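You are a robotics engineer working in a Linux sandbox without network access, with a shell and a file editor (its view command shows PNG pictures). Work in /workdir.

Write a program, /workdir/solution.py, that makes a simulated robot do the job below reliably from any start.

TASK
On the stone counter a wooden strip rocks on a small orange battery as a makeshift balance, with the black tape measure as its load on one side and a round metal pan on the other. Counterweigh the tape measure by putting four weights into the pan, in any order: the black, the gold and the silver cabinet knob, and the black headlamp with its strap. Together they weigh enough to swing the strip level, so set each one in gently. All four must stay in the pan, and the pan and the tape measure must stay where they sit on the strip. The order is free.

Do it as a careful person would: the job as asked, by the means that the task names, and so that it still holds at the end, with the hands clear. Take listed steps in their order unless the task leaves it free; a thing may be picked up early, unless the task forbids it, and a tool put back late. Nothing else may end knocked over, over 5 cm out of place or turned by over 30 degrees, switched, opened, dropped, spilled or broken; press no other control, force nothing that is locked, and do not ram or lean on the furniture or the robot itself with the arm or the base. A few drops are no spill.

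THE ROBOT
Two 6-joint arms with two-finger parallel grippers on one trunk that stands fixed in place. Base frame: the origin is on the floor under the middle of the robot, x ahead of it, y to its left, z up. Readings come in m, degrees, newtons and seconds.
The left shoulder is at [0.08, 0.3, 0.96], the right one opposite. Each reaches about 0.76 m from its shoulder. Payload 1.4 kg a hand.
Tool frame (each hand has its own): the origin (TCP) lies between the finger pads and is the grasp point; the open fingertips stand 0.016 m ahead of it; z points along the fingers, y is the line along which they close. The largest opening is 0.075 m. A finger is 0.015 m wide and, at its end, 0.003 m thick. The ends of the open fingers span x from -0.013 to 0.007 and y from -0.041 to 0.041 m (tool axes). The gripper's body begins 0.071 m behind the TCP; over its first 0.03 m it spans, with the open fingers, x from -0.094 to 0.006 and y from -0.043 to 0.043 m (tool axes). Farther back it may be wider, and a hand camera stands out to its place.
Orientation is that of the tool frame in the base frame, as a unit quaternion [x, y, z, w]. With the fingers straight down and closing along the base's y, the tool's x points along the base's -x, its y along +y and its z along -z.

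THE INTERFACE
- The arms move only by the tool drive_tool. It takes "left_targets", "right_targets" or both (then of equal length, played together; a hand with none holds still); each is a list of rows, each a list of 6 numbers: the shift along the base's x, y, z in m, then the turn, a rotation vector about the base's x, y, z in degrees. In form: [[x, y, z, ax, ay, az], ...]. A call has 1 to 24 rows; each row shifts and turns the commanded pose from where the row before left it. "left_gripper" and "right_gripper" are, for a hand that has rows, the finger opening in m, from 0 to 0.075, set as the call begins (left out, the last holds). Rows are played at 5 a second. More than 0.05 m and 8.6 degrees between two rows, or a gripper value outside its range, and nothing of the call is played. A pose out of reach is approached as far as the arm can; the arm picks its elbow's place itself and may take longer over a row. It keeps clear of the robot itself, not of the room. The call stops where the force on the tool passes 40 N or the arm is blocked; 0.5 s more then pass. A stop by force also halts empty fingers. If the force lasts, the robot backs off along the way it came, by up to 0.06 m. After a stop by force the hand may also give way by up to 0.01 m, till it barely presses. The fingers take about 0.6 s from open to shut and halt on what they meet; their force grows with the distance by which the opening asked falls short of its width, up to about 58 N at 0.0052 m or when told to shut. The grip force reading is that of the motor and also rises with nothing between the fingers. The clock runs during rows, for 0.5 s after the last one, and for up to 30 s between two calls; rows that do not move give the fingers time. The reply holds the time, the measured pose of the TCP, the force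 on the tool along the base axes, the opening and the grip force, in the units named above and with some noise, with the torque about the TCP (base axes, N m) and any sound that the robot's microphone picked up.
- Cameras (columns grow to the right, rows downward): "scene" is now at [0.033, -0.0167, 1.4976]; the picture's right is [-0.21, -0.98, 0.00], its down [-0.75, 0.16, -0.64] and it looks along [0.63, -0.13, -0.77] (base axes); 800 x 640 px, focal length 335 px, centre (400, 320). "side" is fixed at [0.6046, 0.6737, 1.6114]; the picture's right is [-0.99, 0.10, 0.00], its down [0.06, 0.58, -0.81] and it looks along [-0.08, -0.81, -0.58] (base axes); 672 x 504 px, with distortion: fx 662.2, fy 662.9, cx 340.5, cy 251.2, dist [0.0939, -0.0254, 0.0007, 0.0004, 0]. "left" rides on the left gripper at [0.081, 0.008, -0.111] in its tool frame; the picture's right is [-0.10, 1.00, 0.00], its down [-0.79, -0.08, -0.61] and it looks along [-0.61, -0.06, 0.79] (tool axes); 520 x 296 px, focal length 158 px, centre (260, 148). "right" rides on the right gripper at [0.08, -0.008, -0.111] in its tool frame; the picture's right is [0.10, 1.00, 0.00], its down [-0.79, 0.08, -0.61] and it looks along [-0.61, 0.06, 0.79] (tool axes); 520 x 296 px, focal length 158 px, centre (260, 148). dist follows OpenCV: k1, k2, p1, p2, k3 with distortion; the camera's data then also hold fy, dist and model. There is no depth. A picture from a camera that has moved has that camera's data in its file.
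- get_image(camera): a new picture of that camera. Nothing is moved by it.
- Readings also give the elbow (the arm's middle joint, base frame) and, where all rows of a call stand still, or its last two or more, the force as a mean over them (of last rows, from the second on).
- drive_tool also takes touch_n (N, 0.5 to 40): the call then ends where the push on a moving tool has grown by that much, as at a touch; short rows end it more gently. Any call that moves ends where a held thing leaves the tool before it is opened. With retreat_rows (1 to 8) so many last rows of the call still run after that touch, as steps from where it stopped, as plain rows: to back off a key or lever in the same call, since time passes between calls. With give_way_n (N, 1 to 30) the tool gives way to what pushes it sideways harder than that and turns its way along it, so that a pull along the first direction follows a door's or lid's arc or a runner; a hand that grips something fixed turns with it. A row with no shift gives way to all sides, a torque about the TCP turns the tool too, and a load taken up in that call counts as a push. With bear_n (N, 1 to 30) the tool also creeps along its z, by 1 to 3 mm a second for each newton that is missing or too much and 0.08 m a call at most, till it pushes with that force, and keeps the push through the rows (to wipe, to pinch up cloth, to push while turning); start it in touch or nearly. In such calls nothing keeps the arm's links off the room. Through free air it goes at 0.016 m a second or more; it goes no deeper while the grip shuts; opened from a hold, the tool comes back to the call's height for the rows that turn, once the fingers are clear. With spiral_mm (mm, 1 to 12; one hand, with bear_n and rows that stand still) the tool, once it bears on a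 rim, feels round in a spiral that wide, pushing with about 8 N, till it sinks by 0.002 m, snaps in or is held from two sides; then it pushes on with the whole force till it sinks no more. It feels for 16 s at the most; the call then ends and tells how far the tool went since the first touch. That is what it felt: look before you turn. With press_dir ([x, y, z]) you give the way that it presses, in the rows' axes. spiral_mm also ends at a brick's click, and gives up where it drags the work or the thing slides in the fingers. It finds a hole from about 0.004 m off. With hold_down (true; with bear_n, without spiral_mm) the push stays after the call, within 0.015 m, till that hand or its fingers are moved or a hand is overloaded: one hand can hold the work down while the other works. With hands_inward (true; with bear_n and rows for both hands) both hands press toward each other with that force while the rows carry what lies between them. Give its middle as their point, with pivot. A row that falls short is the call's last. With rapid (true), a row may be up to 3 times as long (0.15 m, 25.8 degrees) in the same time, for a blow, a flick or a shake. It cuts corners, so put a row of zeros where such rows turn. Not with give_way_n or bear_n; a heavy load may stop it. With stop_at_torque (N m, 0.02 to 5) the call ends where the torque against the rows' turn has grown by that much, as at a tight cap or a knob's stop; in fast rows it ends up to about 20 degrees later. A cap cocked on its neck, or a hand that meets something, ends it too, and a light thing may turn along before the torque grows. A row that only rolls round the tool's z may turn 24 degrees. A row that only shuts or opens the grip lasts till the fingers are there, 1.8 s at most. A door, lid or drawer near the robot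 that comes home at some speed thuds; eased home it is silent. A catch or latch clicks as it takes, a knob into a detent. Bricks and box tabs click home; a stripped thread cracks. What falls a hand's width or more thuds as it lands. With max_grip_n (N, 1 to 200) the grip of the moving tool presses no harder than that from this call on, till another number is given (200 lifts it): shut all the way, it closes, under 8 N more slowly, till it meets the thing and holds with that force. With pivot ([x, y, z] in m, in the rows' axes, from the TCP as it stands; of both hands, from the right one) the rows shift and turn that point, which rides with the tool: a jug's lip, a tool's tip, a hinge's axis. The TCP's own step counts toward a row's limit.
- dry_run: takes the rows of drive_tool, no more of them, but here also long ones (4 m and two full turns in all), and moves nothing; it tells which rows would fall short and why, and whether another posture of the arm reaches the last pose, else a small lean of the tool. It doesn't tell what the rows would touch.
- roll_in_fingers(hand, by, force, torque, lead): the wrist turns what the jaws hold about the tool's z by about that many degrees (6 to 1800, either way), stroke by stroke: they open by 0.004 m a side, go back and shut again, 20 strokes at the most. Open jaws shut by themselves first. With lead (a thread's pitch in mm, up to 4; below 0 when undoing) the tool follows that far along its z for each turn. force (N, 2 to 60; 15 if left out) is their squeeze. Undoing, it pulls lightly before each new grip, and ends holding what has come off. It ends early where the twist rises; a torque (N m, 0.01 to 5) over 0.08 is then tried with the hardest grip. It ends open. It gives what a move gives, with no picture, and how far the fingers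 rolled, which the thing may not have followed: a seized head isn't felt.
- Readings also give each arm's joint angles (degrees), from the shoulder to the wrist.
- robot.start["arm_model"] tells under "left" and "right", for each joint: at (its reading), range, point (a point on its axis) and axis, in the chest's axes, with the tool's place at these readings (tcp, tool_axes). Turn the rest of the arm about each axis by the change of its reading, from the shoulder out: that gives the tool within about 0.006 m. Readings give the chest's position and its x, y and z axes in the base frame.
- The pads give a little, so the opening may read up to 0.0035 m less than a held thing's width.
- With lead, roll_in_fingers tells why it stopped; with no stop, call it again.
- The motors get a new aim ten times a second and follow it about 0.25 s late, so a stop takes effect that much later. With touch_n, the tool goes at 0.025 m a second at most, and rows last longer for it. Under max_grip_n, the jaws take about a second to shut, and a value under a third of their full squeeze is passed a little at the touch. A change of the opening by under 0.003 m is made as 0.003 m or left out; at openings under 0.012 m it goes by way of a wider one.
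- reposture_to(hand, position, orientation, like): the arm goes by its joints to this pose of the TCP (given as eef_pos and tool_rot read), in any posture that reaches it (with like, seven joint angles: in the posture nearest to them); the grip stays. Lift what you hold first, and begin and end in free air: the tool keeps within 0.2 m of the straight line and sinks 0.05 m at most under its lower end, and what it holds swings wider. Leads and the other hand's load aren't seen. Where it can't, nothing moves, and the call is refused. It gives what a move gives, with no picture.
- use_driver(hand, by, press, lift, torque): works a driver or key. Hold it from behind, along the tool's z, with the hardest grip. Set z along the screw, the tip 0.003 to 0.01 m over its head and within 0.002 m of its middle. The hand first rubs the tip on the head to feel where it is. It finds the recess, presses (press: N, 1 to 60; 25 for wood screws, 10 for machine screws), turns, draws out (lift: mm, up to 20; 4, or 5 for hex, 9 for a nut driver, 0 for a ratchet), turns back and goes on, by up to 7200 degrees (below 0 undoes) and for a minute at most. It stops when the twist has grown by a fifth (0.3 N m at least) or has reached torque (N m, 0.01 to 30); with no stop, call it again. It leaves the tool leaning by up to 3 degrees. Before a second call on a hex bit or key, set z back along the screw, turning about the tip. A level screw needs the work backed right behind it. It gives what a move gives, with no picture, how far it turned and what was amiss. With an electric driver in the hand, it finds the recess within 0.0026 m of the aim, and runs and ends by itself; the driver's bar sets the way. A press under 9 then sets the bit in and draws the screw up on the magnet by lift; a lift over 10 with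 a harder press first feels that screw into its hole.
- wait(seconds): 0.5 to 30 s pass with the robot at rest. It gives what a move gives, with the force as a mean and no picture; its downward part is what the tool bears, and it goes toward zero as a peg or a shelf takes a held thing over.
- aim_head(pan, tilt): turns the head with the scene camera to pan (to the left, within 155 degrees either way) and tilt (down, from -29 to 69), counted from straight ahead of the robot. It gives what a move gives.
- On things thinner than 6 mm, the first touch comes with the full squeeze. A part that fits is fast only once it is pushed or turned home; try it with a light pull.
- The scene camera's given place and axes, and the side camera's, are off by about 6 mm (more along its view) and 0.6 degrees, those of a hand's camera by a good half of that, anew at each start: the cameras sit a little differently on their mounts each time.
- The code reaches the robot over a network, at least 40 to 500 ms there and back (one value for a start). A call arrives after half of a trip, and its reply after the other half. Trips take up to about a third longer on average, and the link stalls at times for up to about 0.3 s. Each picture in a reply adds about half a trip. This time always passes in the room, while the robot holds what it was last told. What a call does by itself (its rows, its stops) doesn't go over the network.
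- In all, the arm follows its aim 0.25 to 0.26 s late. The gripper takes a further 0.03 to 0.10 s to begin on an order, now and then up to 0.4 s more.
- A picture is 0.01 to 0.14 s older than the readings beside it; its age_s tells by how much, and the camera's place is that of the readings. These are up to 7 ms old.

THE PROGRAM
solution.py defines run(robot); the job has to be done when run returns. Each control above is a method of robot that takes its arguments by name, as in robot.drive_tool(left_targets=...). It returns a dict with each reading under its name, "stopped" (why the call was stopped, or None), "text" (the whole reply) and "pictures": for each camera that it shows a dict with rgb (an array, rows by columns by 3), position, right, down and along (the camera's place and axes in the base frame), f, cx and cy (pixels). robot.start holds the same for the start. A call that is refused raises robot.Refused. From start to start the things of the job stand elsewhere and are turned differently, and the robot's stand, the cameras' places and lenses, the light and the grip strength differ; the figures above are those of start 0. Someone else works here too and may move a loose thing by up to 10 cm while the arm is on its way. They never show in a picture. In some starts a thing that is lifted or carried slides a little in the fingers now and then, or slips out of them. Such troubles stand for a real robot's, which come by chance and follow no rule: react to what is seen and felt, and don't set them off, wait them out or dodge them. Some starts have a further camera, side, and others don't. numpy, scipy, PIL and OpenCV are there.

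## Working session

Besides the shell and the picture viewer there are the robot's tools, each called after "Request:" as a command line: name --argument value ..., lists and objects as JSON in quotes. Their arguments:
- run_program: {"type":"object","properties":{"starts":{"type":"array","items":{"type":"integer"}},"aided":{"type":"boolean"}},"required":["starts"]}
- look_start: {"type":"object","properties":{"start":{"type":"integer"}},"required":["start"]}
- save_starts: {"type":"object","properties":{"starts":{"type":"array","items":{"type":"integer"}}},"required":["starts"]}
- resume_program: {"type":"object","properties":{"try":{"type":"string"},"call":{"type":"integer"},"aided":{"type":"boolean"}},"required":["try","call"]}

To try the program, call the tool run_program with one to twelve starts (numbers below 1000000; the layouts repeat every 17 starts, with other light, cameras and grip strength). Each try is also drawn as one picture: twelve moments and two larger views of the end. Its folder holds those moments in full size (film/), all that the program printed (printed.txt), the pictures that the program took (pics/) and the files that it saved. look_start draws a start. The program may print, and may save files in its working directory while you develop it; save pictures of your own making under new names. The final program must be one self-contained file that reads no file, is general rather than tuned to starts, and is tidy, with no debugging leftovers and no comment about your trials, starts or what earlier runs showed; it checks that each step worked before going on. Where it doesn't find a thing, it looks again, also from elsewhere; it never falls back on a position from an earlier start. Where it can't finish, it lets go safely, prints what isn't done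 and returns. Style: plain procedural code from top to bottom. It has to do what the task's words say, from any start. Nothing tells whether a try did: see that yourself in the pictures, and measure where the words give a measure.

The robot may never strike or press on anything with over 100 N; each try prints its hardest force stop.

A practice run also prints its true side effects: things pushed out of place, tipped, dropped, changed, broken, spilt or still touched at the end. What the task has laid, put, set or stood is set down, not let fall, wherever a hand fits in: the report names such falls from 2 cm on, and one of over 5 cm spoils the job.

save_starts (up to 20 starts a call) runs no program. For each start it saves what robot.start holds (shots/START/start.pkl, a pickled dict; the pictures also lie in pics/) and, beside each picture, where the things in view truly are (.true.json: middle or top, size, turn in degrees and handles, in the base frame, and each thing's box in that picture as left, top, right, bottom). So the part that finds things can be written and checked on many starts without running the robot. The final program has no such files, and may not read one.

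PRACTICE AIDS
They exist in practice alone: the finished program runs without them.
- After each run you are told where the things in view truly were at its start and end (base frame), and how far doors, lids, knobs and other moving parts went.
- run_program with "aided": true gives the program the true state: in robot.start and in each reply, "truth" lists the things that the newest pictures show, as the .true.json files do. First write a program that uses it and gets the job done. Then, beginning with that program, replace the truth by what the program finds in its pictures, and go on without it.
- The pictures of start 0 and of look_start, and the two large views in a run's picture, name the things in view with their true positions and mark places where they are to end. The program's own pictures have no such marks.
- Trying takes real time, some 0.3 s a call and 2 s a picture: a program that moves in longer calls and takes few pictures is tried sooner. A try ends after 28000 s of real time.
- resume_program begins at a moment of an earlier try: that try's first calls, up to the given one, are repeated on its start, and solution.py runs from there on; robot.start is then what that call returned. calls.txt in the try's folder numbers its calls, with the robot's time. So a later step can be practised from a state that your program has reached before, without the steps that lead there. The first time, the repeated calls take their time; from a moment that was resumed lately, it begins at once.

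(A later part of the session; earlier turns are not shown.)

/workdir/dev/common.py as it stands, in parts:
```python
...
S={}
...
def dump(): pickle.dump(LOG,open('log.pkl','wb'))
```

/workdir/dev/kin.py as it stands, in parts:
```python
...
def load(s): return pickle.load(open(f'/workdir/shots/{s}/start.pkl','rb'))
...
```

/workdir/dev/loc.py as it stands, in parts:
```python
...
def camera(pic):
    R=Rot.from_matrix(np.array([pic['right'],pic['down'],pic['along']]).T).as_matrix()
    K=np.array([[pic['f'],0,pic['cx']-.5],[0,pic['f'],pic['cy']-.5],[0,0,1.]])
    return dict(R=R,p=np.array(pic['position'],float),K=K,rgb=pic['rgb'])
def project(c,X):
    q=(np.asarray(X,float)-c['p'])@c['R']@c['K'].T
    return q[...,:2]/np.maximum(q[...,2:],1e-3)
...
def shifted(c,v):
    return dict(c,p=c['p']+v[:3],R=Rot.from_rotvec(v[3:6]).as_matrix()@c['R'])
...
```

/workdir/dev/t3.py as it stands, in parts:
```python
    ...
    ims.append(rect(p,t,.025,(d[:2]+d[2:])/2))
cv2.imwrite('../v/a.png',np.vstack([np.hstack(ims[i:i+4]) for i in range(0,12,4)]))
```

View /workdir/v/a.png

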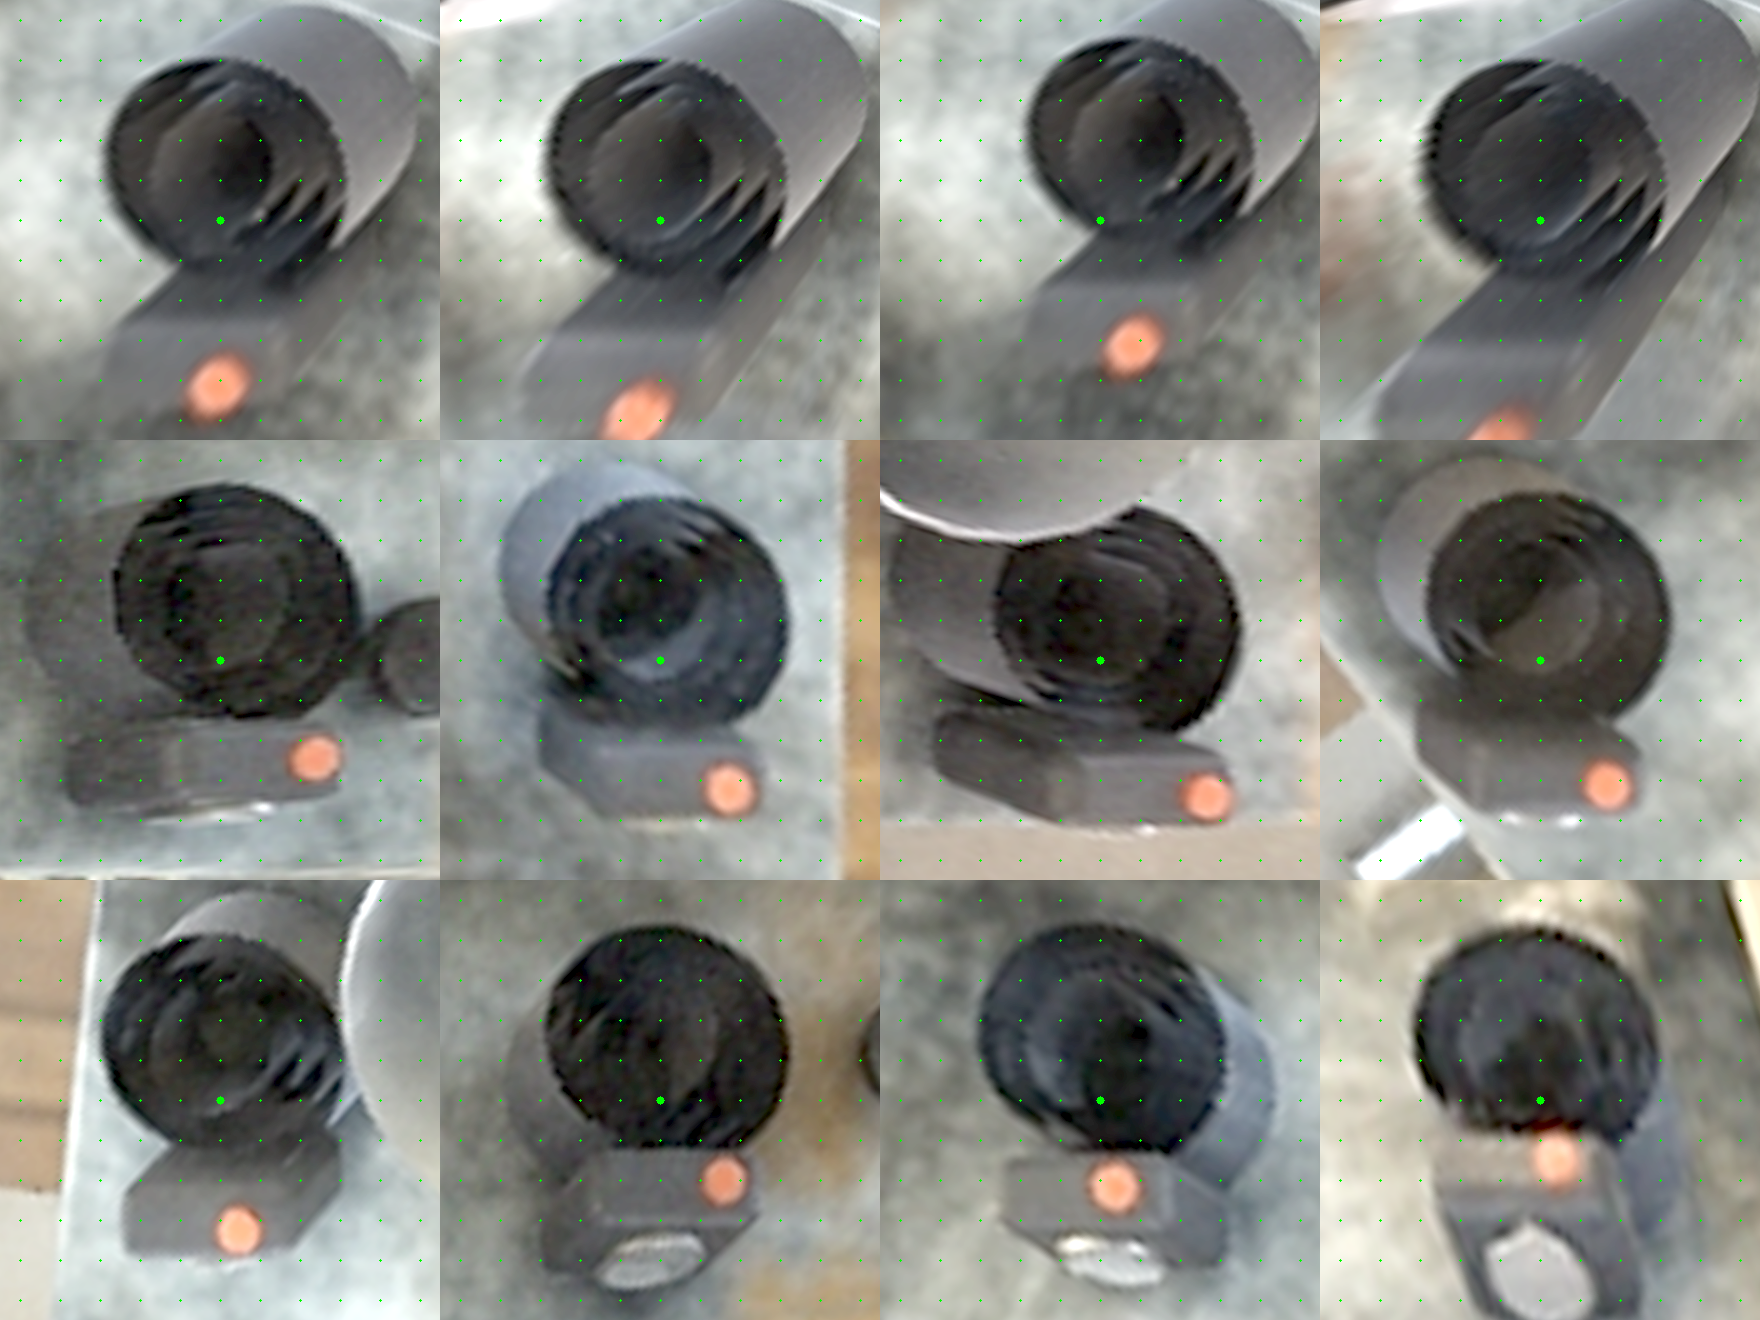

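```bash
cd /workdir/dev; cat > t4.py <<'EOF'
from loc import *
C=pickle.load(open('c0.pkl','rb'))
ims=[]
for i in (9,11):
    im=C[i]['rgb'][110:290,110:420,::-1]
    im=cv2.resize(im,None,fx=5,fy=5,interpolation=cv2.INTER_CUBIC)
    im=(255*np.clip(im/140.,0,1)**.7).astype(np.uint8)
    for x in range(120,420,20):
        cv2.putText(im,str(x),((x-110)*5-12,14),0,.45,(0,0,255),1)
        for y in range(120,290,20): cv2.circle(im,((x-110)*5,(y-110)*5),2,(0,255,0),-1)
    for y in range(120,290,20): cv2.putText(im,str(y),(0,(y-110)*5+4),0,.45,(0,0,255),1)
    ims.append(im)
cv2.imwrite('../v/a.png',np.vstack(ims))
EOF
python3 t4.py
```

```text
(no output)
```

View /workdir/v/a.png

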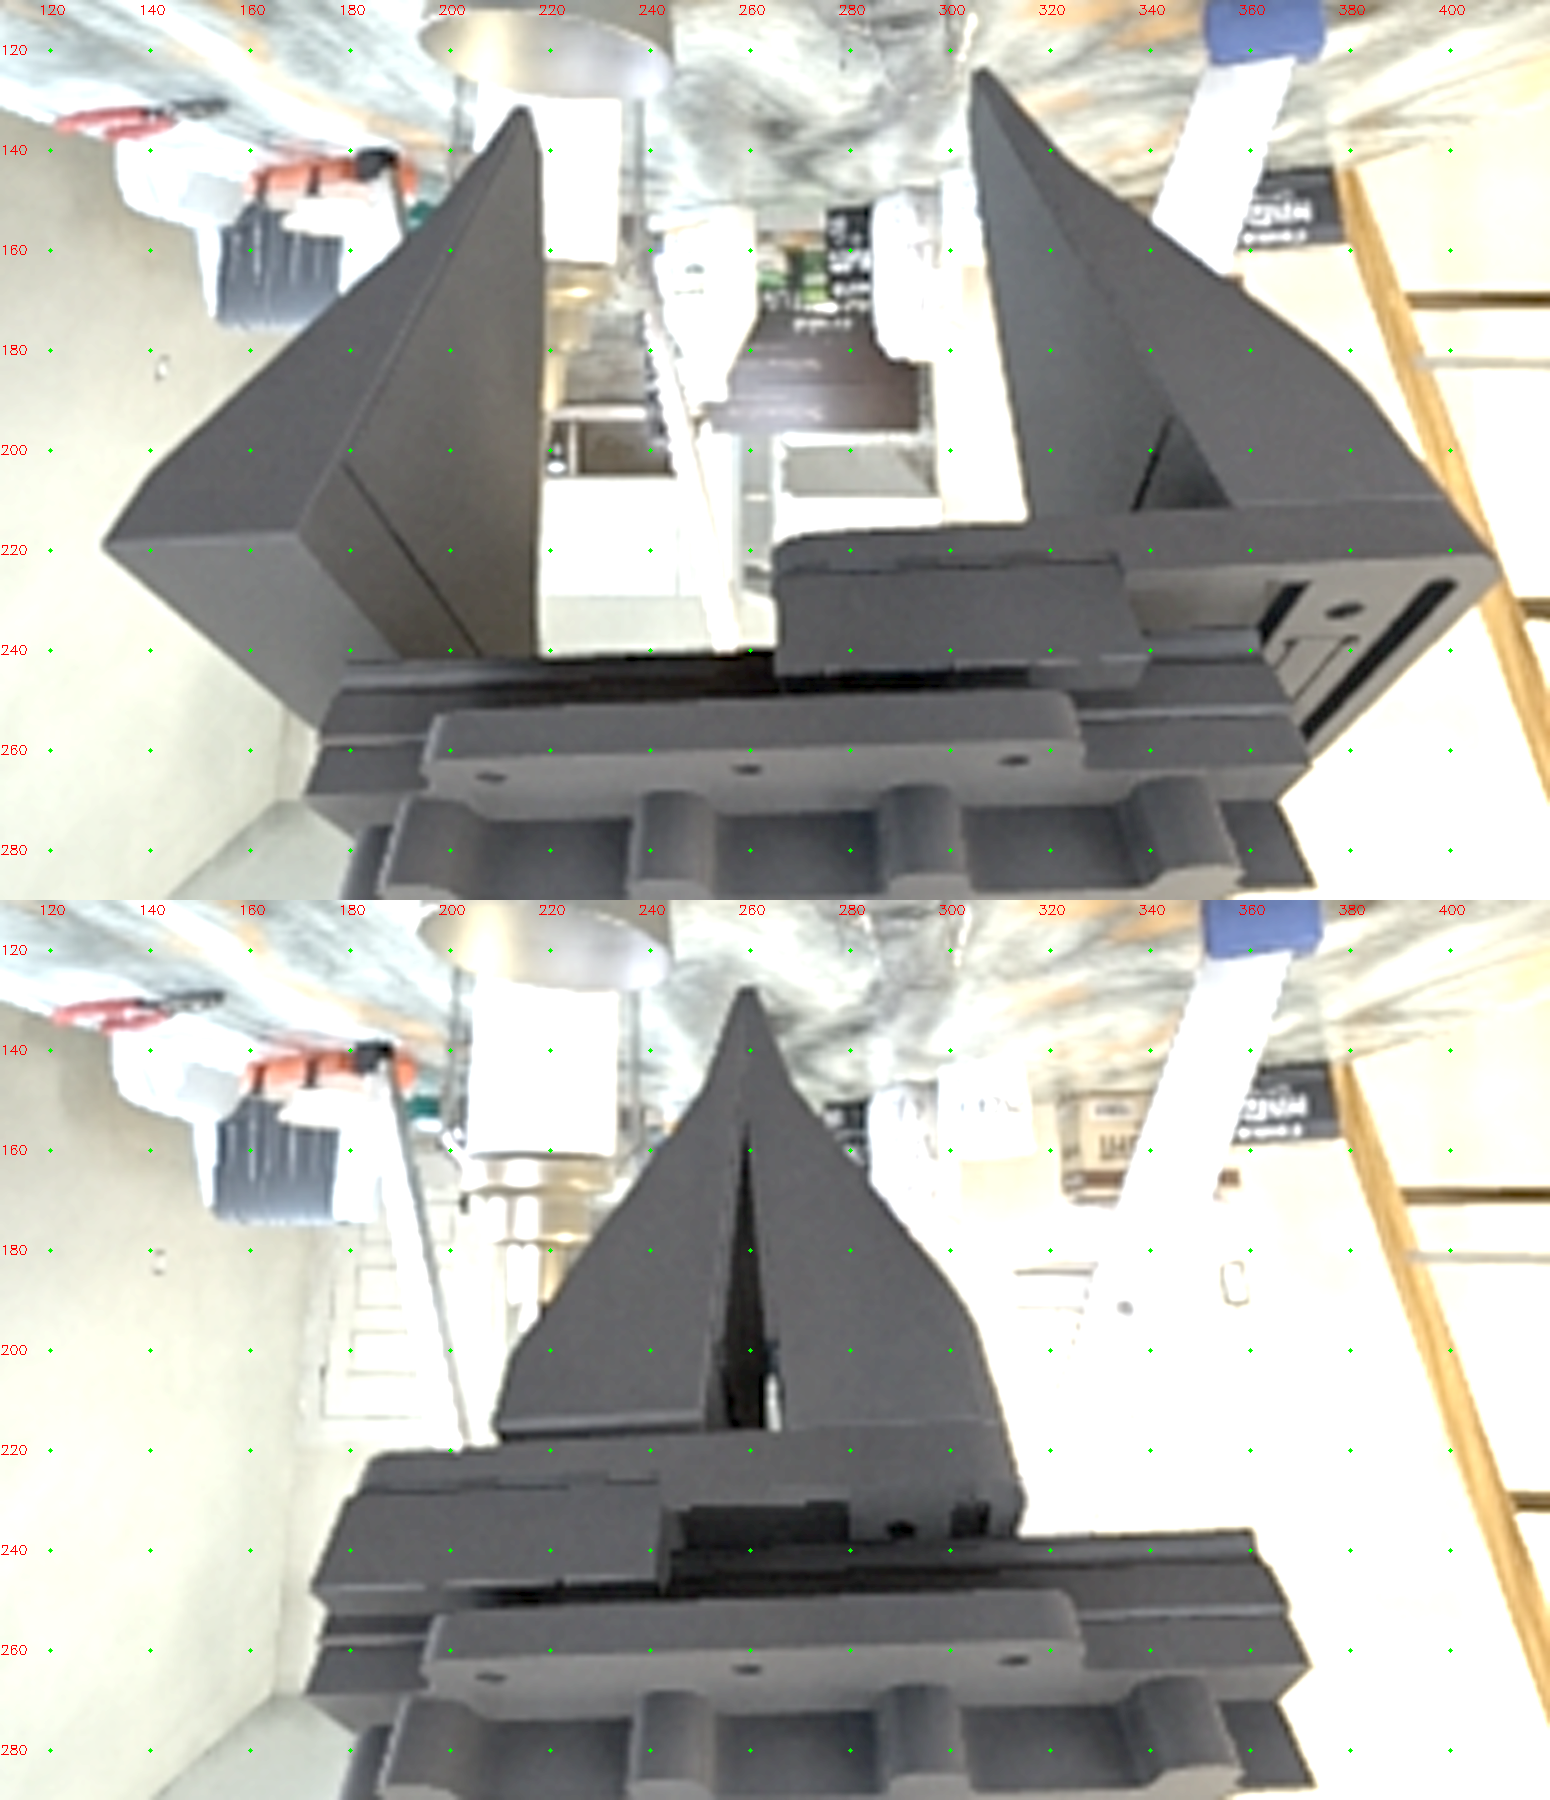

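```bash
cd /workdir/dev; cat > t5.py <<'EOF'
from loc import *
L=pickle.load(open('../runs/002_start0/log.pkl','rb'))
last=None;M={}
for t,r in L:
    if 'left_eef_pos' in r: last=r
    if t.startswith('pic left') or t.startswith('pic right'):
        h=t.split()[1];c=camera(r['pictures'][h]);R=Rot.from_quat(last[h+'_tool_rot']).as_matrix()
        M.setdefault(h,[]).append((R.T@(c['p']-last[h+'_eef_pos']),R.T@c['R'],np.array(last[h+'_eef_pos']),R,c))
C=pickle.load(open('c0.pkl','rb'));i=0
for h in M:
    for p,Rm,P,R,c in M[h]:
        Rt=C[i]['R']@Rm.T;Pt=C[i]['p']-Rt@p;i+=1
        print(h,np.round(p,4),np.round(Rot.from_matrix(Rm).as_rotvec(degrees=True),2),'| tcp err',np.round((Pt-P)*1e3,1),'tool-frame',np.round(R.T@(Pt-P)*1e3,1),np.round(Rot.from_matrix(R.T@Rt).as_rotvec(degrees=True),1))
p,Rm,_,_,c=M['left'][9];cam=dict(c,p=p,R=Rm)
def tri(a,b,sg):
    f=lambda X:np.r_[project(cam,X+[0,sg*.0375,0])+.5-a,project(cam,X)+.5-b]
    s=least_squares(f,[0,0,0.]);return np.round(s.x*1e3,1),np.round(s.fun,1)
print('tip+',tri((306,123.7),(260.5,127.3),1));print('tip-',tri((214.3,131.2),(258.7,127.5),-1))
print('base in +',tri((357,211),(267,216),1));print('base out +',tri((399.5,208.5),(309.5,214),1))
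print('base in -',tri((170,216.5),(250.5,213),-1));print('base out -',tri((130.5,219),(210,214.5),-1))
print('rack',tri((265,219),(183.5,222),1), 'corner',tri((409.5,222),(315,229),1))
print('kink+',tri((382,187),(302,191),1),'kink+ small',tri((324,144.5),(269.5,149.5),1))
def onx(uv,x=.006):
    d=Rm@np.linalg.solve(cam['K'],[uv[0]-.5,uv[1]-.5,1]);return np.round((p+d*(x-p[0])/d[0])*1e3,1)
for uv in [(262,129),(269.5,149.5),(280,163),(290,176),(302,191),(309.5,214)]: print(uv,onx(uv))
def ony(uv,y):
    d=Rm@np.linalg.solve(cam['K'],[uv[0]-.5,uv[1]-.5,1]);return np.round((p+d*(y-p[1])/d[1])*1e3,1)
for uv in [(215.5,131.5),(218.2,141),(218.8,170),(218.5,200),(217.8,240),(200,160),(179,202)]: print(uv,ony(uv,-.0375))
EOF
python3 t5.py
```

```text
left [ 0.0812  0.0081 -0.1114] [-28.52 -31.49  91.73] | tcp err [-0.   2.7  1.4] tool-frame [ 0.1  2.7 -1.4] [-1.7 -0.2 -1.1]
left [ 0.0803  0.0086 -0.112 ] [-28.55 -31.46  91.63] | tcp err [ 3.6 -7.5 -2.3] tool-frame [-3.4 -5.3  5.9] [ 0.8 -0.7 -3.2]
left [ 0.0804  0.0085 -0.1118] [-28.42 -31.51  91.71] | tcp err [ 4.7 -5.6 -2.7] tool-frame [-3.4 -3.1  6.3] [ 0.7 -0.7 -3.3]
left [ 0.0808  0.0091 -0.1116] [-28.47 -31.48  91.63] | tcp err [ 4.2 -6.  -2. ] tool-frame [-3.3 -3.7  5.7] [ 0.8 -0.7 -3.1]
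left [ 0.0794  0.0081 -0.1122] [-28.5  -31.49  91.72] | tcp err [ 2.5 -6.6  1.2] tool-frame [-3.4 -5.5  2.9] [ 1.  -0.7 -2.8]
left [ 0.08    0.0081 -0.1119] [-28.51 -31.4   91.69] | tcp err [-0.8 -4.7  3. ] tool-frame [-2.9 -4.7 -0.7] [ 1.1 -1.1 -2.7]
left [ 0.0799  0.0085 -0.1118] [-28.47 -31.55  91.7 ] | tcp err [-0.4 -4.2  2.7] tool-frame [-2.8 -4.2 -0.4] [ 0.7 -1.1 -2.8]
left [ 0.0803  0.0079 -0.1118] [-28.52 -31.37  91.68] | tcp err [-1.5 -9.2  1. ] tool-frame [-3.2 -8.4  2.8] [ 0.4 -0.  -2.2]
left [ 0.0801  0.0078 -0.112 ] [-28.68 -31.4   91.68] | tcp err [ 3.4 -6.2 -1.3] tool-frame [-2.6 -3.1  5.9] [ 0.5 -0.4 -2.6]
left [ 0.0808  0.0081 -0.1115] [-28.53 -31.44  91.61] | tcp err [ 5.  -3.8 -1.1] tool-frame [-3.1 -3.8  4.1] [ 1.2 -0.6 -3.3]
left [ 0.0803  0.0081 -0.1118] [-28.42 -31.4   91.68] | tcp err [ 5.  -4.  -0.8] tool-frame [-3.2 -4.   3.9] [ 1.2 -0.6 -3.2]
left [ 0.0803  0.0082 -0.1118] [-28.46 -31.28  91.6 ] | tcp err [ 5.2 -3.6 -0.9] tool-frame [-3.3 -3.6  4.1] [ 1.2 -0.6 -3.3]
right [ 0.0808 -0.008  -0.11  ] [-30.56 -27.64  80.94] | tcp err [-3.1  1.8 -9.3] tool-frame [8.3 1.8 5.1] [-2.4  3.3  2.8]
right [ 0.0808 -0.0087 -0.1101] [-30.61 -27.79  80.96] | tcp err [-3.7  2.8 -8.2] tool-frame [8.1 2.8 3.9] [-2.6  3.   2.8]
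right [ 0.0811 -0.0093 -0.1096] [-30.41 -27.55  81.09] | tcp err [-4.6 -2.7 -8.5] tool-frame [ 9.4 -1.3  3.4] [-2.2  3.   2.8]
right [ 0.0806 -0.0085 -0.1104] [-30.5  -27.78  81.  ] | tcp err [-5.4 -1.3 -9. ] tool-frame [10.1  0.1  3.2] [-2.2  3.3  2.6]
right [ 0.0808 -0.009  -0.1103] [-30.59 -27.75  80.98] | tcp err [ -4.7  -2.8 -10.3] tool-frame [10.7 -1.5  4.5] [-2.2  3.2  2.8]
tip+ (array([13.9,  2.1,  2.9]), array([-0. , -0.1,  0. ,  0.1]))
tip- (array([14.7,  0.7,  1.6]), array([-0., -0.,  0.,  0.]))
base in + (array([ 16.3,   5. , -75.9]), array([ 0. ,  0.3, -0. , -0.3]))
base out + (array([ 14.3,  23.4, -74.8]), array([ 0. ,  0.5, -0. , -0.5]))
base in - (array([ 15.3,  -2.4, -73.6]), array([ 0. ,  0.3, -0. , -0.3]))
base out - (array([ 16.5, -20.5, -74.3]), array([-0. , -0.2,  0. ,  0.2]))
rack (array([ 13. , -33.6, -75.4]), array([-0. , -0.5,  0. ,  0.5])) corner (array([ 12.4,  24.6, -80. ]), array([ 0.1,  1.4, -0.1, -1.4]))
kink+ (array([ 15.2,  22.4, -63.8]), array([-0. , -0.3,  0. ,  0.3])) kink+ small (array([ 12.2,   8.2, -24.9]), array([ 0. ,  0.5, -0. , -0.5]))
(262, 129) [ 6.   2.7 13.3]
(269.5, 149.5) [  6.    8.2 -17.6]
(280, 163) [  6.   14.6 -33.2]
(290, 176) [  6.   19.5 -45.3]
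(302, 191) [  6.   24.5 -56.9]
(309.5, 214) [  6.   25.3 -70.5]
(215.5, 131.5) [ 11.9 -37.5   5.7]
(218.2, 141) [  2.2 -37.5   5. ]
(218.8, 170) [-15.5 -37.5 -14.2]
(218.5, 200) [-30.7 -37.5 -34.1]
(217.8, 240) [-48.3 -37.5 -58.3]
(200, 160) [ 15.5 -37.5 -35.2]
(179, 202) [ 17.2 -37.5 -67.3]
```

```bash
cd /workdir/dev; cat > t6.py <<'EOF'
from loc import *
import kin
ims=[]
for s in range(17):
    d=kin.load(s);row=[]
    for h in ('left','right'):
        c=camera(d['pictures'][h]);R=Rot.from_quat(d[h+'_tool_rot']).as_matrix()
        cam=dict(c,p=R.T@(c['p']-d[h+'_eef_pos']),R=R.T@c['R'])
        print(s,h,c['K'][0,0],c['rgb'].shape,np.round(cam['p']*1e3,1),np.round(Rot.from_matrix(cam['R']).as_rotvec(degrees=True),1),d[h+'_gripper_width'])
        uv=project(cam,[[.007,.038,.016],[.007,-.038,.016],[-.013,.038,.016],[-.013,-.038,.016]])
        im=cv2.resize(c['rgb'][112:162,190:330,::-1],None,fx=3,fy=3,interpolation=cv2.INTER_CUBIC)
        im=(255*np.clip(im/200.,0,1)**.7).astype(np.uint8)
        for u in uv: cv2.circle(im,tuple(((u+.5-[190,112])*3).astype(int)),2,(0,0,255),-1)
        row.append(im)
    ims.append(np.hstack(row))
ims.append(ims[0]*0)
cv2.imwrite('../v/a.png',np.vstack([np.hstack(ims[i:i+2]) for i in range(0,18,2)]))
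EOF
python3 t6.py
```

```text
0 left 157.5 (296, 520, 3) [  81.1    8.5 -112. ] [-28.4 -31.5  91.6] 0.075
0 right 157.5 (296, 520, 3) [  79.8   -8.6 -110.4] [-30.4 -27.8  81.1] 0.075
1 left 157.5 (296, 520, 3) [  80.7    9.3 -111.4] [-28.4 -31.5  91.8] 0.0751
1 right 157.5 (296, 520, 3) [  80.6   -9.1 -110.2] [-30.6 -27.8  81. ] 0.0751
2 left 157.5 (296, 520, 3) [  80.3    8.8 -111.3] [-28.4 -31.4  91.9] 0.075
2 right 157.5 (296, 520, 3) [  79.9   -9.1 -108.9] [-30.5 -27.7  81.2] 0.075
3 left 157.5 (296, 520, 3) [  80.9    8.3 -111.7] [-28.4 -31.3  91.9] 0.0751
3 right 157.5 (296, 520, 3) [  80.2   -8.7 -110.1] [-30.4 -27.7  81.1] 0.0751
4 left 157.5 (296, 520, 3) [  80.     8.2 -111.7] [-28.5 -31.3  91.8] 0.075
4 right 157.5 (296, 520, 3) [  81.2   -7.9 -110.4] [-30.6 -27.7  81.1] 0.075
5 left 157.5 (296, 520, 3) [  80.4    6.9 -111.5] [-28.4 -31.4  91.7] 0.075
5 right 157.5 (296, 520, 3) [  79.6   -6.8 -110.2] [-30.5 -27.7  81. ] 0.075
6 left 157.5 (296, 520, 3) [  80.8    8.7 -111.3] [-28.4 -31.4  91.7] 0.075
6 right 157.5 (296, 520, 3) [  80.7   -9.1 -110.2] [-30.6 -27.7  81.1] 0.075
7 left 157.5 (296, 520, 3) [  80.9    7.2 -111.7] [-28.6 -31.3  91.8] 0.0749
7 right 157.5 (296, 520, 3) [  79.4   -7.3 -110.3] [-30.6 -27.7  81. ] 0.0749
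8 left 157.5 (296, 520, 3) [  80.7    7.2 -111.5] [-28.4 -31.3  91.8] 0.0751
8 right 157.5 (296, 520, 3) [  79.7   -7.3 -110.6] [-30.6 -27.7  81.2] 0.0751
9 left 157.5 (296, 520, 3) [  81.     7.8 -111.3] [-28.3 -31.4  91.8] 0.075
9 right 157.5 (296, 520, 3) [  79.4   -7.5 -110.5] [-30.4 -27.7  81. ] 0.075
10 left 157.5 (296, 520, 3) [  80.1    7.4 -111.4] [-28.4 -31.5  91.7] 0.075
10 right 157.5 (296, 520, 3) [  80.3   -7.1 -110.2] [-30.6 -27.7  81.2] 0.075
11 left 157.5 (296, 520, 3) [  79.6    8.1 -111.6] [-28.5 -31.4  91.7] 0.0751
11 right 157.5 (296, 520, 3) [  81.4   -7.4 -110.2] [-30.6 -27.8  81.2] 0.0751
12 left 157.5 (296, 520, 3) [  81.5    8.1 -111.6] [-28.4 -31.5  91.7] 0.0751
12 right 157.5 (296, 520, 3) [  78.9   -8.2 -110. ] [-30.7 -27.7  81.1] 0.0751
13 left 157.5 (296, 520, 3) [  80.3    7.4 -111.4] [-28.4 -31.3  91.9] 0.075
13 right 157.5 (296, 520, 3) [  80.1   -7.1 -110.3] [-30.5 -27.6  81.1] 0.075
14 left 157.5 (296, 520, 3) [  81.5    8.2 -111.7] [-28.6 -31.3  91.8] 0.075
14 right 157.5 (296, 520, 3) [  79.8   -8.6 -110.3] [-30.5 -27.8  81.1] 0.075
15 left 157.5 (296, 520, 3) [  79.7    7.7 -111.8] [-28.5 -31.4  91.7] 0.075
15 right 157.5 (296, 520, 3) [  80.8   -7.3 -110.3] [-30.7 -27.7  81. ] 0.075
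16 left 157.5 (296, 520, 3) [  79.8    8.3 -111.3] [-28.5 -31.4  91.8] 0.0749
16 right 157.5 (296, 520, 3) [  81.3   -7.8 -110.4] [-30.6 -27.8  81.1] 0.0749
```

View /workdir/v/a.png

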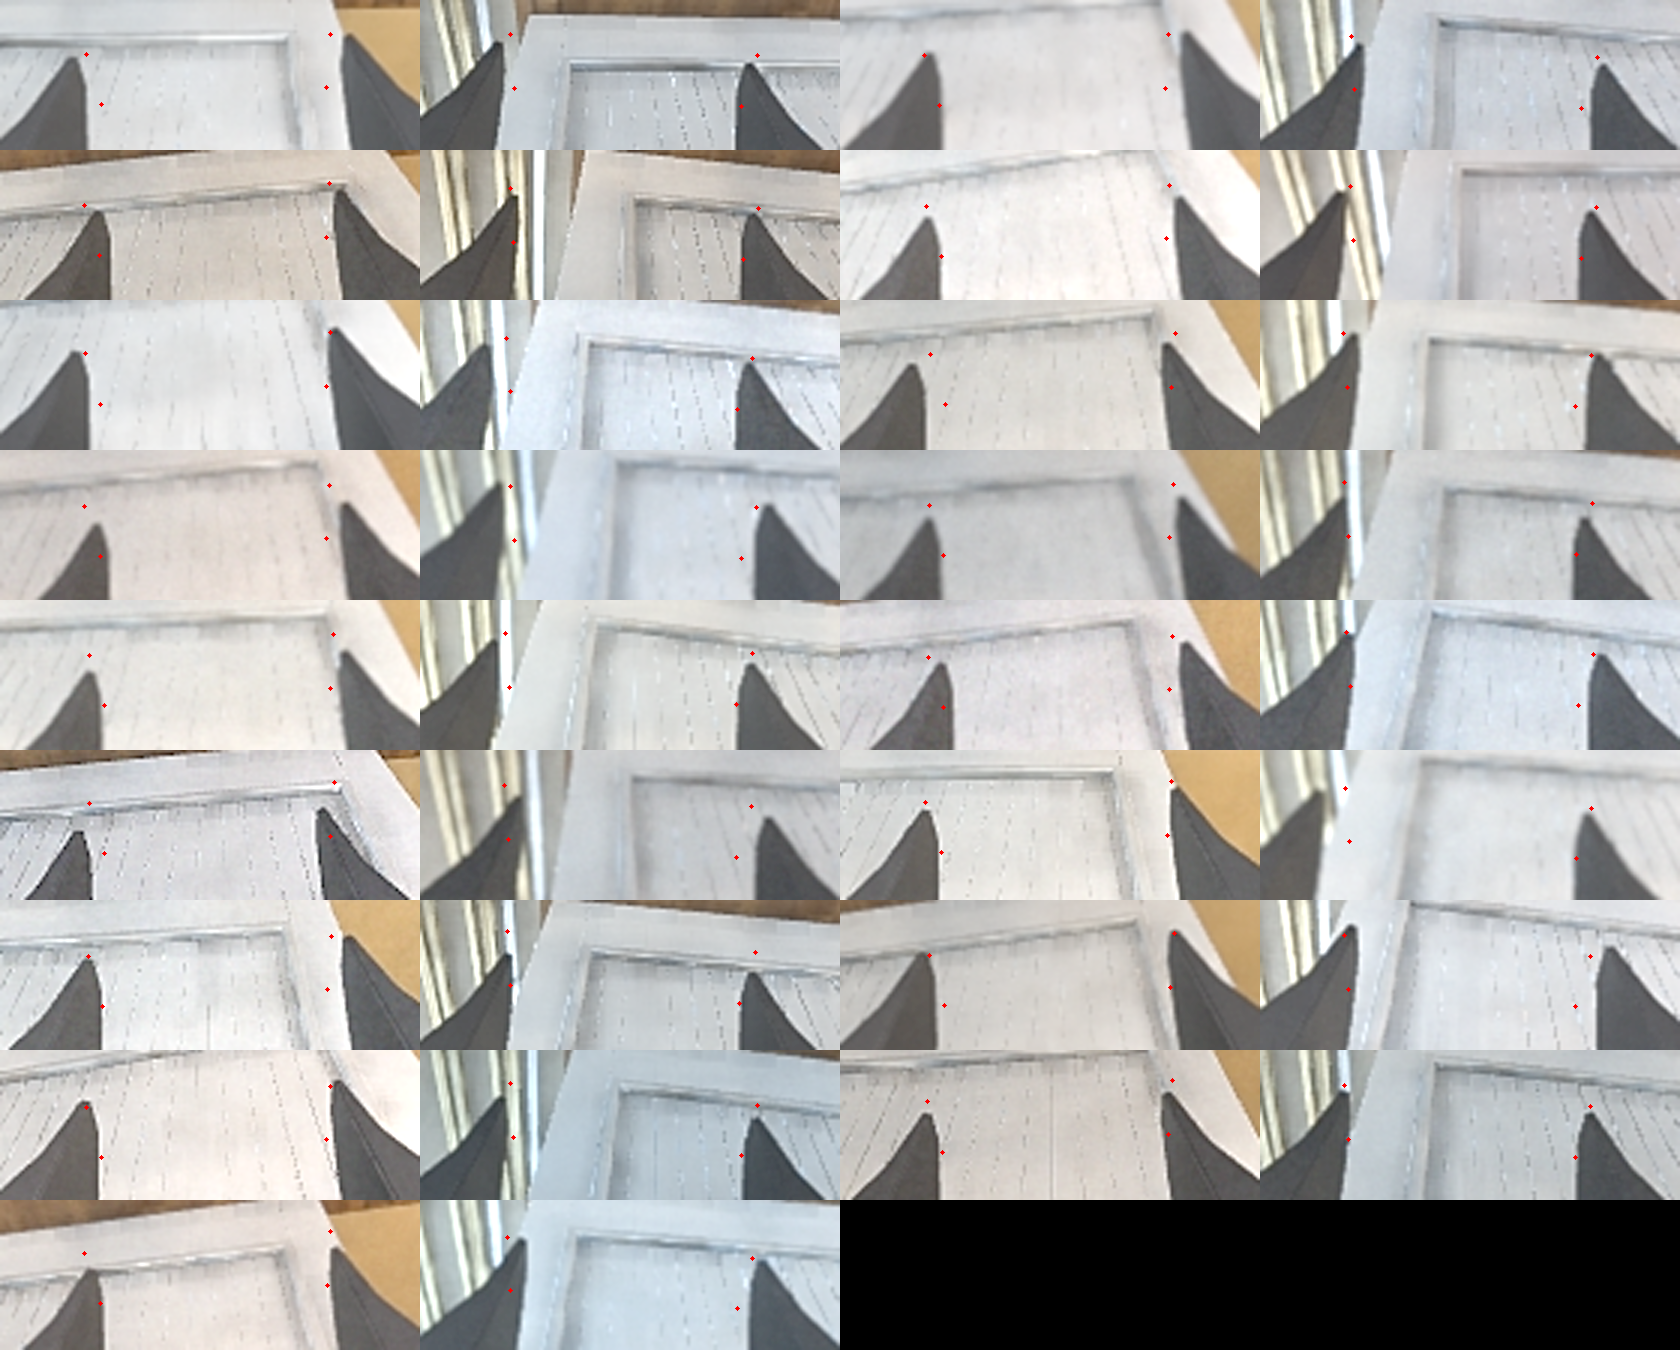

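```bash
cd /workdir/dev; cat > fit.py <<'EOF'
from loc import *
from scipy.spatial import ConvexHull
def ring(r,z,n=24,at=(0,0)):
    a=np.arange(n)*2*np.pi/n
    return np.c_[at[0]+r*np.cos(a),at[1]+r*np.sin(a),np.full(n,z)]
def lathe(*profile,n=24): return np.vstack([ring(r,z,n) for r,z in profile])
def block(lo,hi,bevel=0):
    lo,hi=np.array(lo),np.array(hi);s=np.array(np.meshgrid([-1,1],[-1,1],[-1,1])).reshape(3,-1).T
    return np.vstack([(lo+hi)/2+s*((hi-lo)/2-bevel*(1-e)) for e in np.eye(3)])
def shape(parts,creases=()):
    return dict(parts=parts,creases=creases,planes=[np.unique(ConvexHull(p).equations.round(6),axis=0) for p in parts])
def frame(p=(0,0,0),R=np.eye(3)):
    T=np.eye(4);T[:3,:3]=R;T[:3,3]=p;return T
def apply(T,X): return np.asarray(X,float)@T[:3,:3].T+T[:3,3]
def nudge(T,v): return frame(T[:3,3]+v[:3],Rot.from_rotvec(v[3:]).as_matrix()@T[:3,:3])
def behind(eye,X,body,T):
    inv=np.linalg.inv(T);eye,X=apply(inv,eye),apply(inv,X);out=np.zeros(len(X),bool)
    for pl in body['planes']:
        b=(X-eye)@pl[:,:3].T+1e-12;t=-(pl[:,:3]@eye+pl[:,3]+4e-4)/b
        out|=np.where(b<0,t,0).max(1).clip(0)<np.where(b>0,t,1).min(1).clip(None,1)
    return out
def outline(c,body,T,step=2.):
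    loops=[]
    for P in body['parts']:
        P=apply(T,P);loops.append(P[cv2.convexHull(project(c,P).astype(np.float32),returnPoints=False).ravel()])
    hulls=[project(c,P).astype(np.float32) for P in loops]
    X,N=[],[]
    for k,P in enumerate(loops+[apply(T,P) for P in body['creases']]):
        P=np.vstack([P,P[:1]]);uv=project(c,P);d=np.diff(uv,axis=0);ln=np.linalg.norm(d,axis=1)+1e-9
        cum=np.r_[0,np.cumsum(ln)];s=np.arange(step/2,cum[-1],max(step,cum[-1]/150));i=np.searchsorted(cum,s)-1
        Q=P[i]+(P[i+1]-P[i])*((s-cum[i])/ln[i])[:,None];n=d[i,::-1]*[1,-1]/ln[i,None]
        if k<len(loops): ok=np.array([all(cv2.pointPolygonTest(h,tuple(u),True)<-.1 for j,h in enumerate(hulls) if j!=k) for u in project(c,Q)],bool)
        else: ok=~behind(c['p'],Q,body,T)&np.array([max(cv2.pointPolygonTest(h,tuple(u),True) for h in hulls)>1 for u in project(c,Q)],bool)
        X.append(Q[ok]);N.append(n[ok])
    return np.vstack(X),np.vstack(N)
def edges(c,blur):
    if blur not in c.setdefault('edges',{}):
        im=cv2.resize(c['rgb'].astype(np.float32),None,fx=2,fy=2,interpolation=cv2.INTER_CUBIC)
        im=cv2.GaussianBlur(im,(0,0),2*blur);g=im.mean(2,keepdims=True);im=np.dstack([g,1.2*(im-g)])
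        gx,gy=cv2.Sobel(im,-1,1,0)/4,cv2.Sobel(im,-1,0,1)/4
        G=np.dstack([(gx*gx).sum(2),2*(gx*gy).sum(2),(gy*gy).sum(2)])
        c['edges'][blur]=G*(blur+.7)**2/(cv2.GaussianBlur(g,(0,0),12)[...,None]*.5+40)**2
    return c['edges'][blur]
def strength(c,uv,N,blur):
    G=cv2.remap(edges(c,blur),(uv*2+.5).astype(np.float32),None,cv2.INTER_LINEAR)
    across=(G*np.c_[N[:,0]**2,N[:,0]*N[:,1],N[:,1]**2].astype(np.float32)).sum(-1).clip(0)
    along=(G[...,0]+G[...,2]-across).clip(0)
    a,b=np.sqrt(across),np.sqrt(along)
    return (a-b)/(a+b+.15)
def show(c,X,k=4,pad=12,col=(0,255,0),size=None,gam=.6):
    uv=project(c,X);lo=np.floor(uv.min(0)-pad).astype(int);hi=np.ceil(uv.max(0)+pad).astype(int)
    if size: 
        m=(hi-lo).max();mid=(lo+hi)/2;lo=mid-m/2;k=size/m;wh=(size,size)
    else: wh=tuple(((hi-lo)*k).astype(int))
    im=cv2.warpAffine(np.ascontiguousarray(c['rgb'][:,:,::-1]),np.array([[k,0,-lo[0]*k],[0,k,-lo[1]*k]],float),wh,flags=cv2.INTER_CUBIC)
    im=(255*(im/255.)**gam).astype(np.uint8)
    for u in (uv-lo)*k: cv2.circle(im,tuple((u*16).astype(int)),14,col,-1,cv2.LINE_AA,4)
    return im
EOF
cat > t7.py <<'EOF'
from fit import *
import kin
from scipy.ndimage import map_coordinates
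from scipy.sparse import lil_matrix
NOM={'left':(np.array([.0805,.008,-.1115]),[-28.45,-31.4,91.73]),'right':(np.array([.0803,-.008,-.1102]),[-30.55,-27.72,81.07])}
data=[]
for s in range(17):
    d=kin.load(s)
    for h in NOM:
        c=camera(d['pictures'][h]);data.append((len(data),dict(c,p=NOM[h][0],R=Rot.from_rotvec(NOM[h][1],degrees=True).as_matrix()),.075))
C=pickle.load(open('c0.pkl','rb'))
for i,w in ((9,.075),(10,.0304),(11,0.)): data.append((0,dict(data[0][1],rgb=C[i]['rgb']),w))
# outer edge of the underside (x,y,z), inner edge on the far side
O=np.array([[7,2,12],[7,8,-17],[7,14,-33],[7,19,-45],[7,23,-57],[7,24,-66]])/1e3
I=np.array([[5,0,13],[-3,0,11],[-21,0,-8],[-36,0,-28]])/1e3
def unpack(x): return x[:18].reshape(6,3),x[18:30].reshape(4,3),x[30:].reshape(-1,6)
def samples(O,I,w):
    X=[];D=[];S=[]
    for sg in (1,-1):
        for k,P in enumerate((O,I)):
            if k==1 and w<.02: continue
            P=(P+[0,w/2,0])*[1,sg,1]
            for a,b in zip(P[:-1],P[1:]):
                for t in (.1,.3,.5,.7,.9): X.append(a+t*(b-a));D.append(b-a);S.append(sg*(1 if k==0 else -1))
        a,b=(O[0]+[0,w/2,0])*[1,sg,1],(I[0]+[0,w/2,0])*[1,sg,1]
    return np.array(X),np.array(D),np.array(S)
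x=np.r_[O.ravel(),I.ravel(),np.zeros(34*6)];x0=x.copy()
sig=np.r_[np.tile([.002,.01,.01],6),np.tile([.01,.0003,.01],4),np.tile([.003]*3+[.005]*3,34)]
for reach in (10,8,5,3,2,2):
    O,I,V=unpack(x);obs=[]
    for k,c,w in data:
        cc=shifted(c,V[k]);X,D,S=samples(O,I,w);u=project(cc,X);t=project(cc,X+D*.01)-u;n=t[:,::-1]*[-1,1]*S[:,None];n/=np.linalg.norm(n,axis=1)[:,None]
        n*=np.sign(np.einsum('ij,ij->i',n,project(cc,X+np.c_[0*S,S*.001,0*S])-u))[:,None]
        g=cv2.GaussianBlur(c['rgb'].astype(np.float32).mean(2),(0,0),.6);ss=np.arange(-reach-1,reach+1.01,.25)
        pts=u[:,None]+ss[None,:,None]*n[:,None];pr=map_coordinates(g,[pts[...,1],pts[...,0]],order=3)
        gr=(pr[:,4:]-pr[:,:-4]);dark=np.r_['1',pr[:,:2],pr[:,:-6]];gr=gr*(dark<75);j=gr.argmax(1)
        obs.append((u+ss[j+2,None]*n,n,np.clip(gr.max(1)/25,0,1)))
    def res(x):
        O,I,V=unpack(x);r=[(x-x0)/sig]
        for (k,c,w),(u,n,wt) in zip(data,obs):
            e=np.einsum('ij,ij->i',project(shifted(c,V[k]),samples(O,I,w)[0])-u,n)*wt/.35
            r.append(np.sign(e)*np.sqrt(2*np.log1p(e*e/2)) if reach<6 else e/np.sqrt(np.sqrt(1+e*e)))
        return np.concatenate(r)
    r0=res(x);Sp=lil_matrix((len(r0),len(x)));Sp[np.arange(len(x)),np.arange(len(x))]=1;row=len(x)
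    for (k,c,w),o in zip(data,obs): Sp[row:row+len(o[0]),:30]=1;Sp[row:row+len(o[0]),30+6*k:36+6*k]=1;row+=len(o[0])
    s=least_squares(res,x,x_scale=sig,jac_sparsity=Sp,max_nfev=12);x=s.x;print(reach,np.median(abs(s.fun[len(x):]))*.35)
O,I,V=unpack(x);print(np.round(O*1e3,1),np.round(I*1e3,1))
print(np.round(V*[1e3,1e3,1e3,57,57,57],1)[:8]);print('mean',np.round(V.mean(0)*1e3,2),'sd',np.round(V.std(0)*1e3,2))
A=np.array([data[k][1]['R'].T@V[k,:3] for k in range(34)]);print('cam axes sd',A.std(0)*1e3)
ims=[cv2.resize(show(shifted(c,V[k]),samples(O,I,w)[0],3),(900,330)) for k,c,w in [data[i] for i in (1,4,21,34,35,36)]]
cv2.imwrite('../v/a.png',np.vstack([np.hstack(ims[i:i+2]) for i in (0,2,4)]));pickle.dump(V,open('mounts.pkl','wb'))
EOF
time python3 t7.py
```

```text
10 0.13221376514703972
8 0.1054930267597132
5 0.06975055060581097
3 0.0665866790973913
2 0.047178649727321956
2 0.06139616225095556
[[  5.5   2.7  12.6]
 [  5.5   7.2 -12.1]
 [  5.8  11.1 -22.3]
 [  5.4  22.4 -47.9]
 [ 10.3  20.3 -58.3]
 [ 11.7  12.4 -74. ]] [[ -0.6   0.1  14.5]
 [ -5.5  -0.   14.8]
 [-18.7   0.1   0.4]
 [-27.5   0.6 -10. ]]
[[-7.6 -1.6 11.7 -0.  -0.3 -0.4]
 [ 0.6  0.5 -1.3 -0.3 -0.  -0.4]
 [-3.7 -1.7  2.3  0.4 -0.1  0.1]
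 [ 2.4 -3.8 -4.   0.   0.   0. ]
 [ 4.1 -1.  -4.8  0.4 -0.3  0.3]
 [ 3.9 -2.3 -7.1 -0.3  0.2  0. ]
 [ 0.8  0.8  1.9  0.4  0.2  0.5]
 [ 0.4  0.6 -1.2 -0.3 -0.1 -0. ]]
mean [-0.16 -0.31 -0.09  0.28  0.01  1.62] sd [3.43 2.26 4.15 4.59 3.22 4.86]
cam axes sd [2.18240057 2.03737567 5.02027143]
real	0m45.414s
user	0m45.146s
sys	0m0.249s
```

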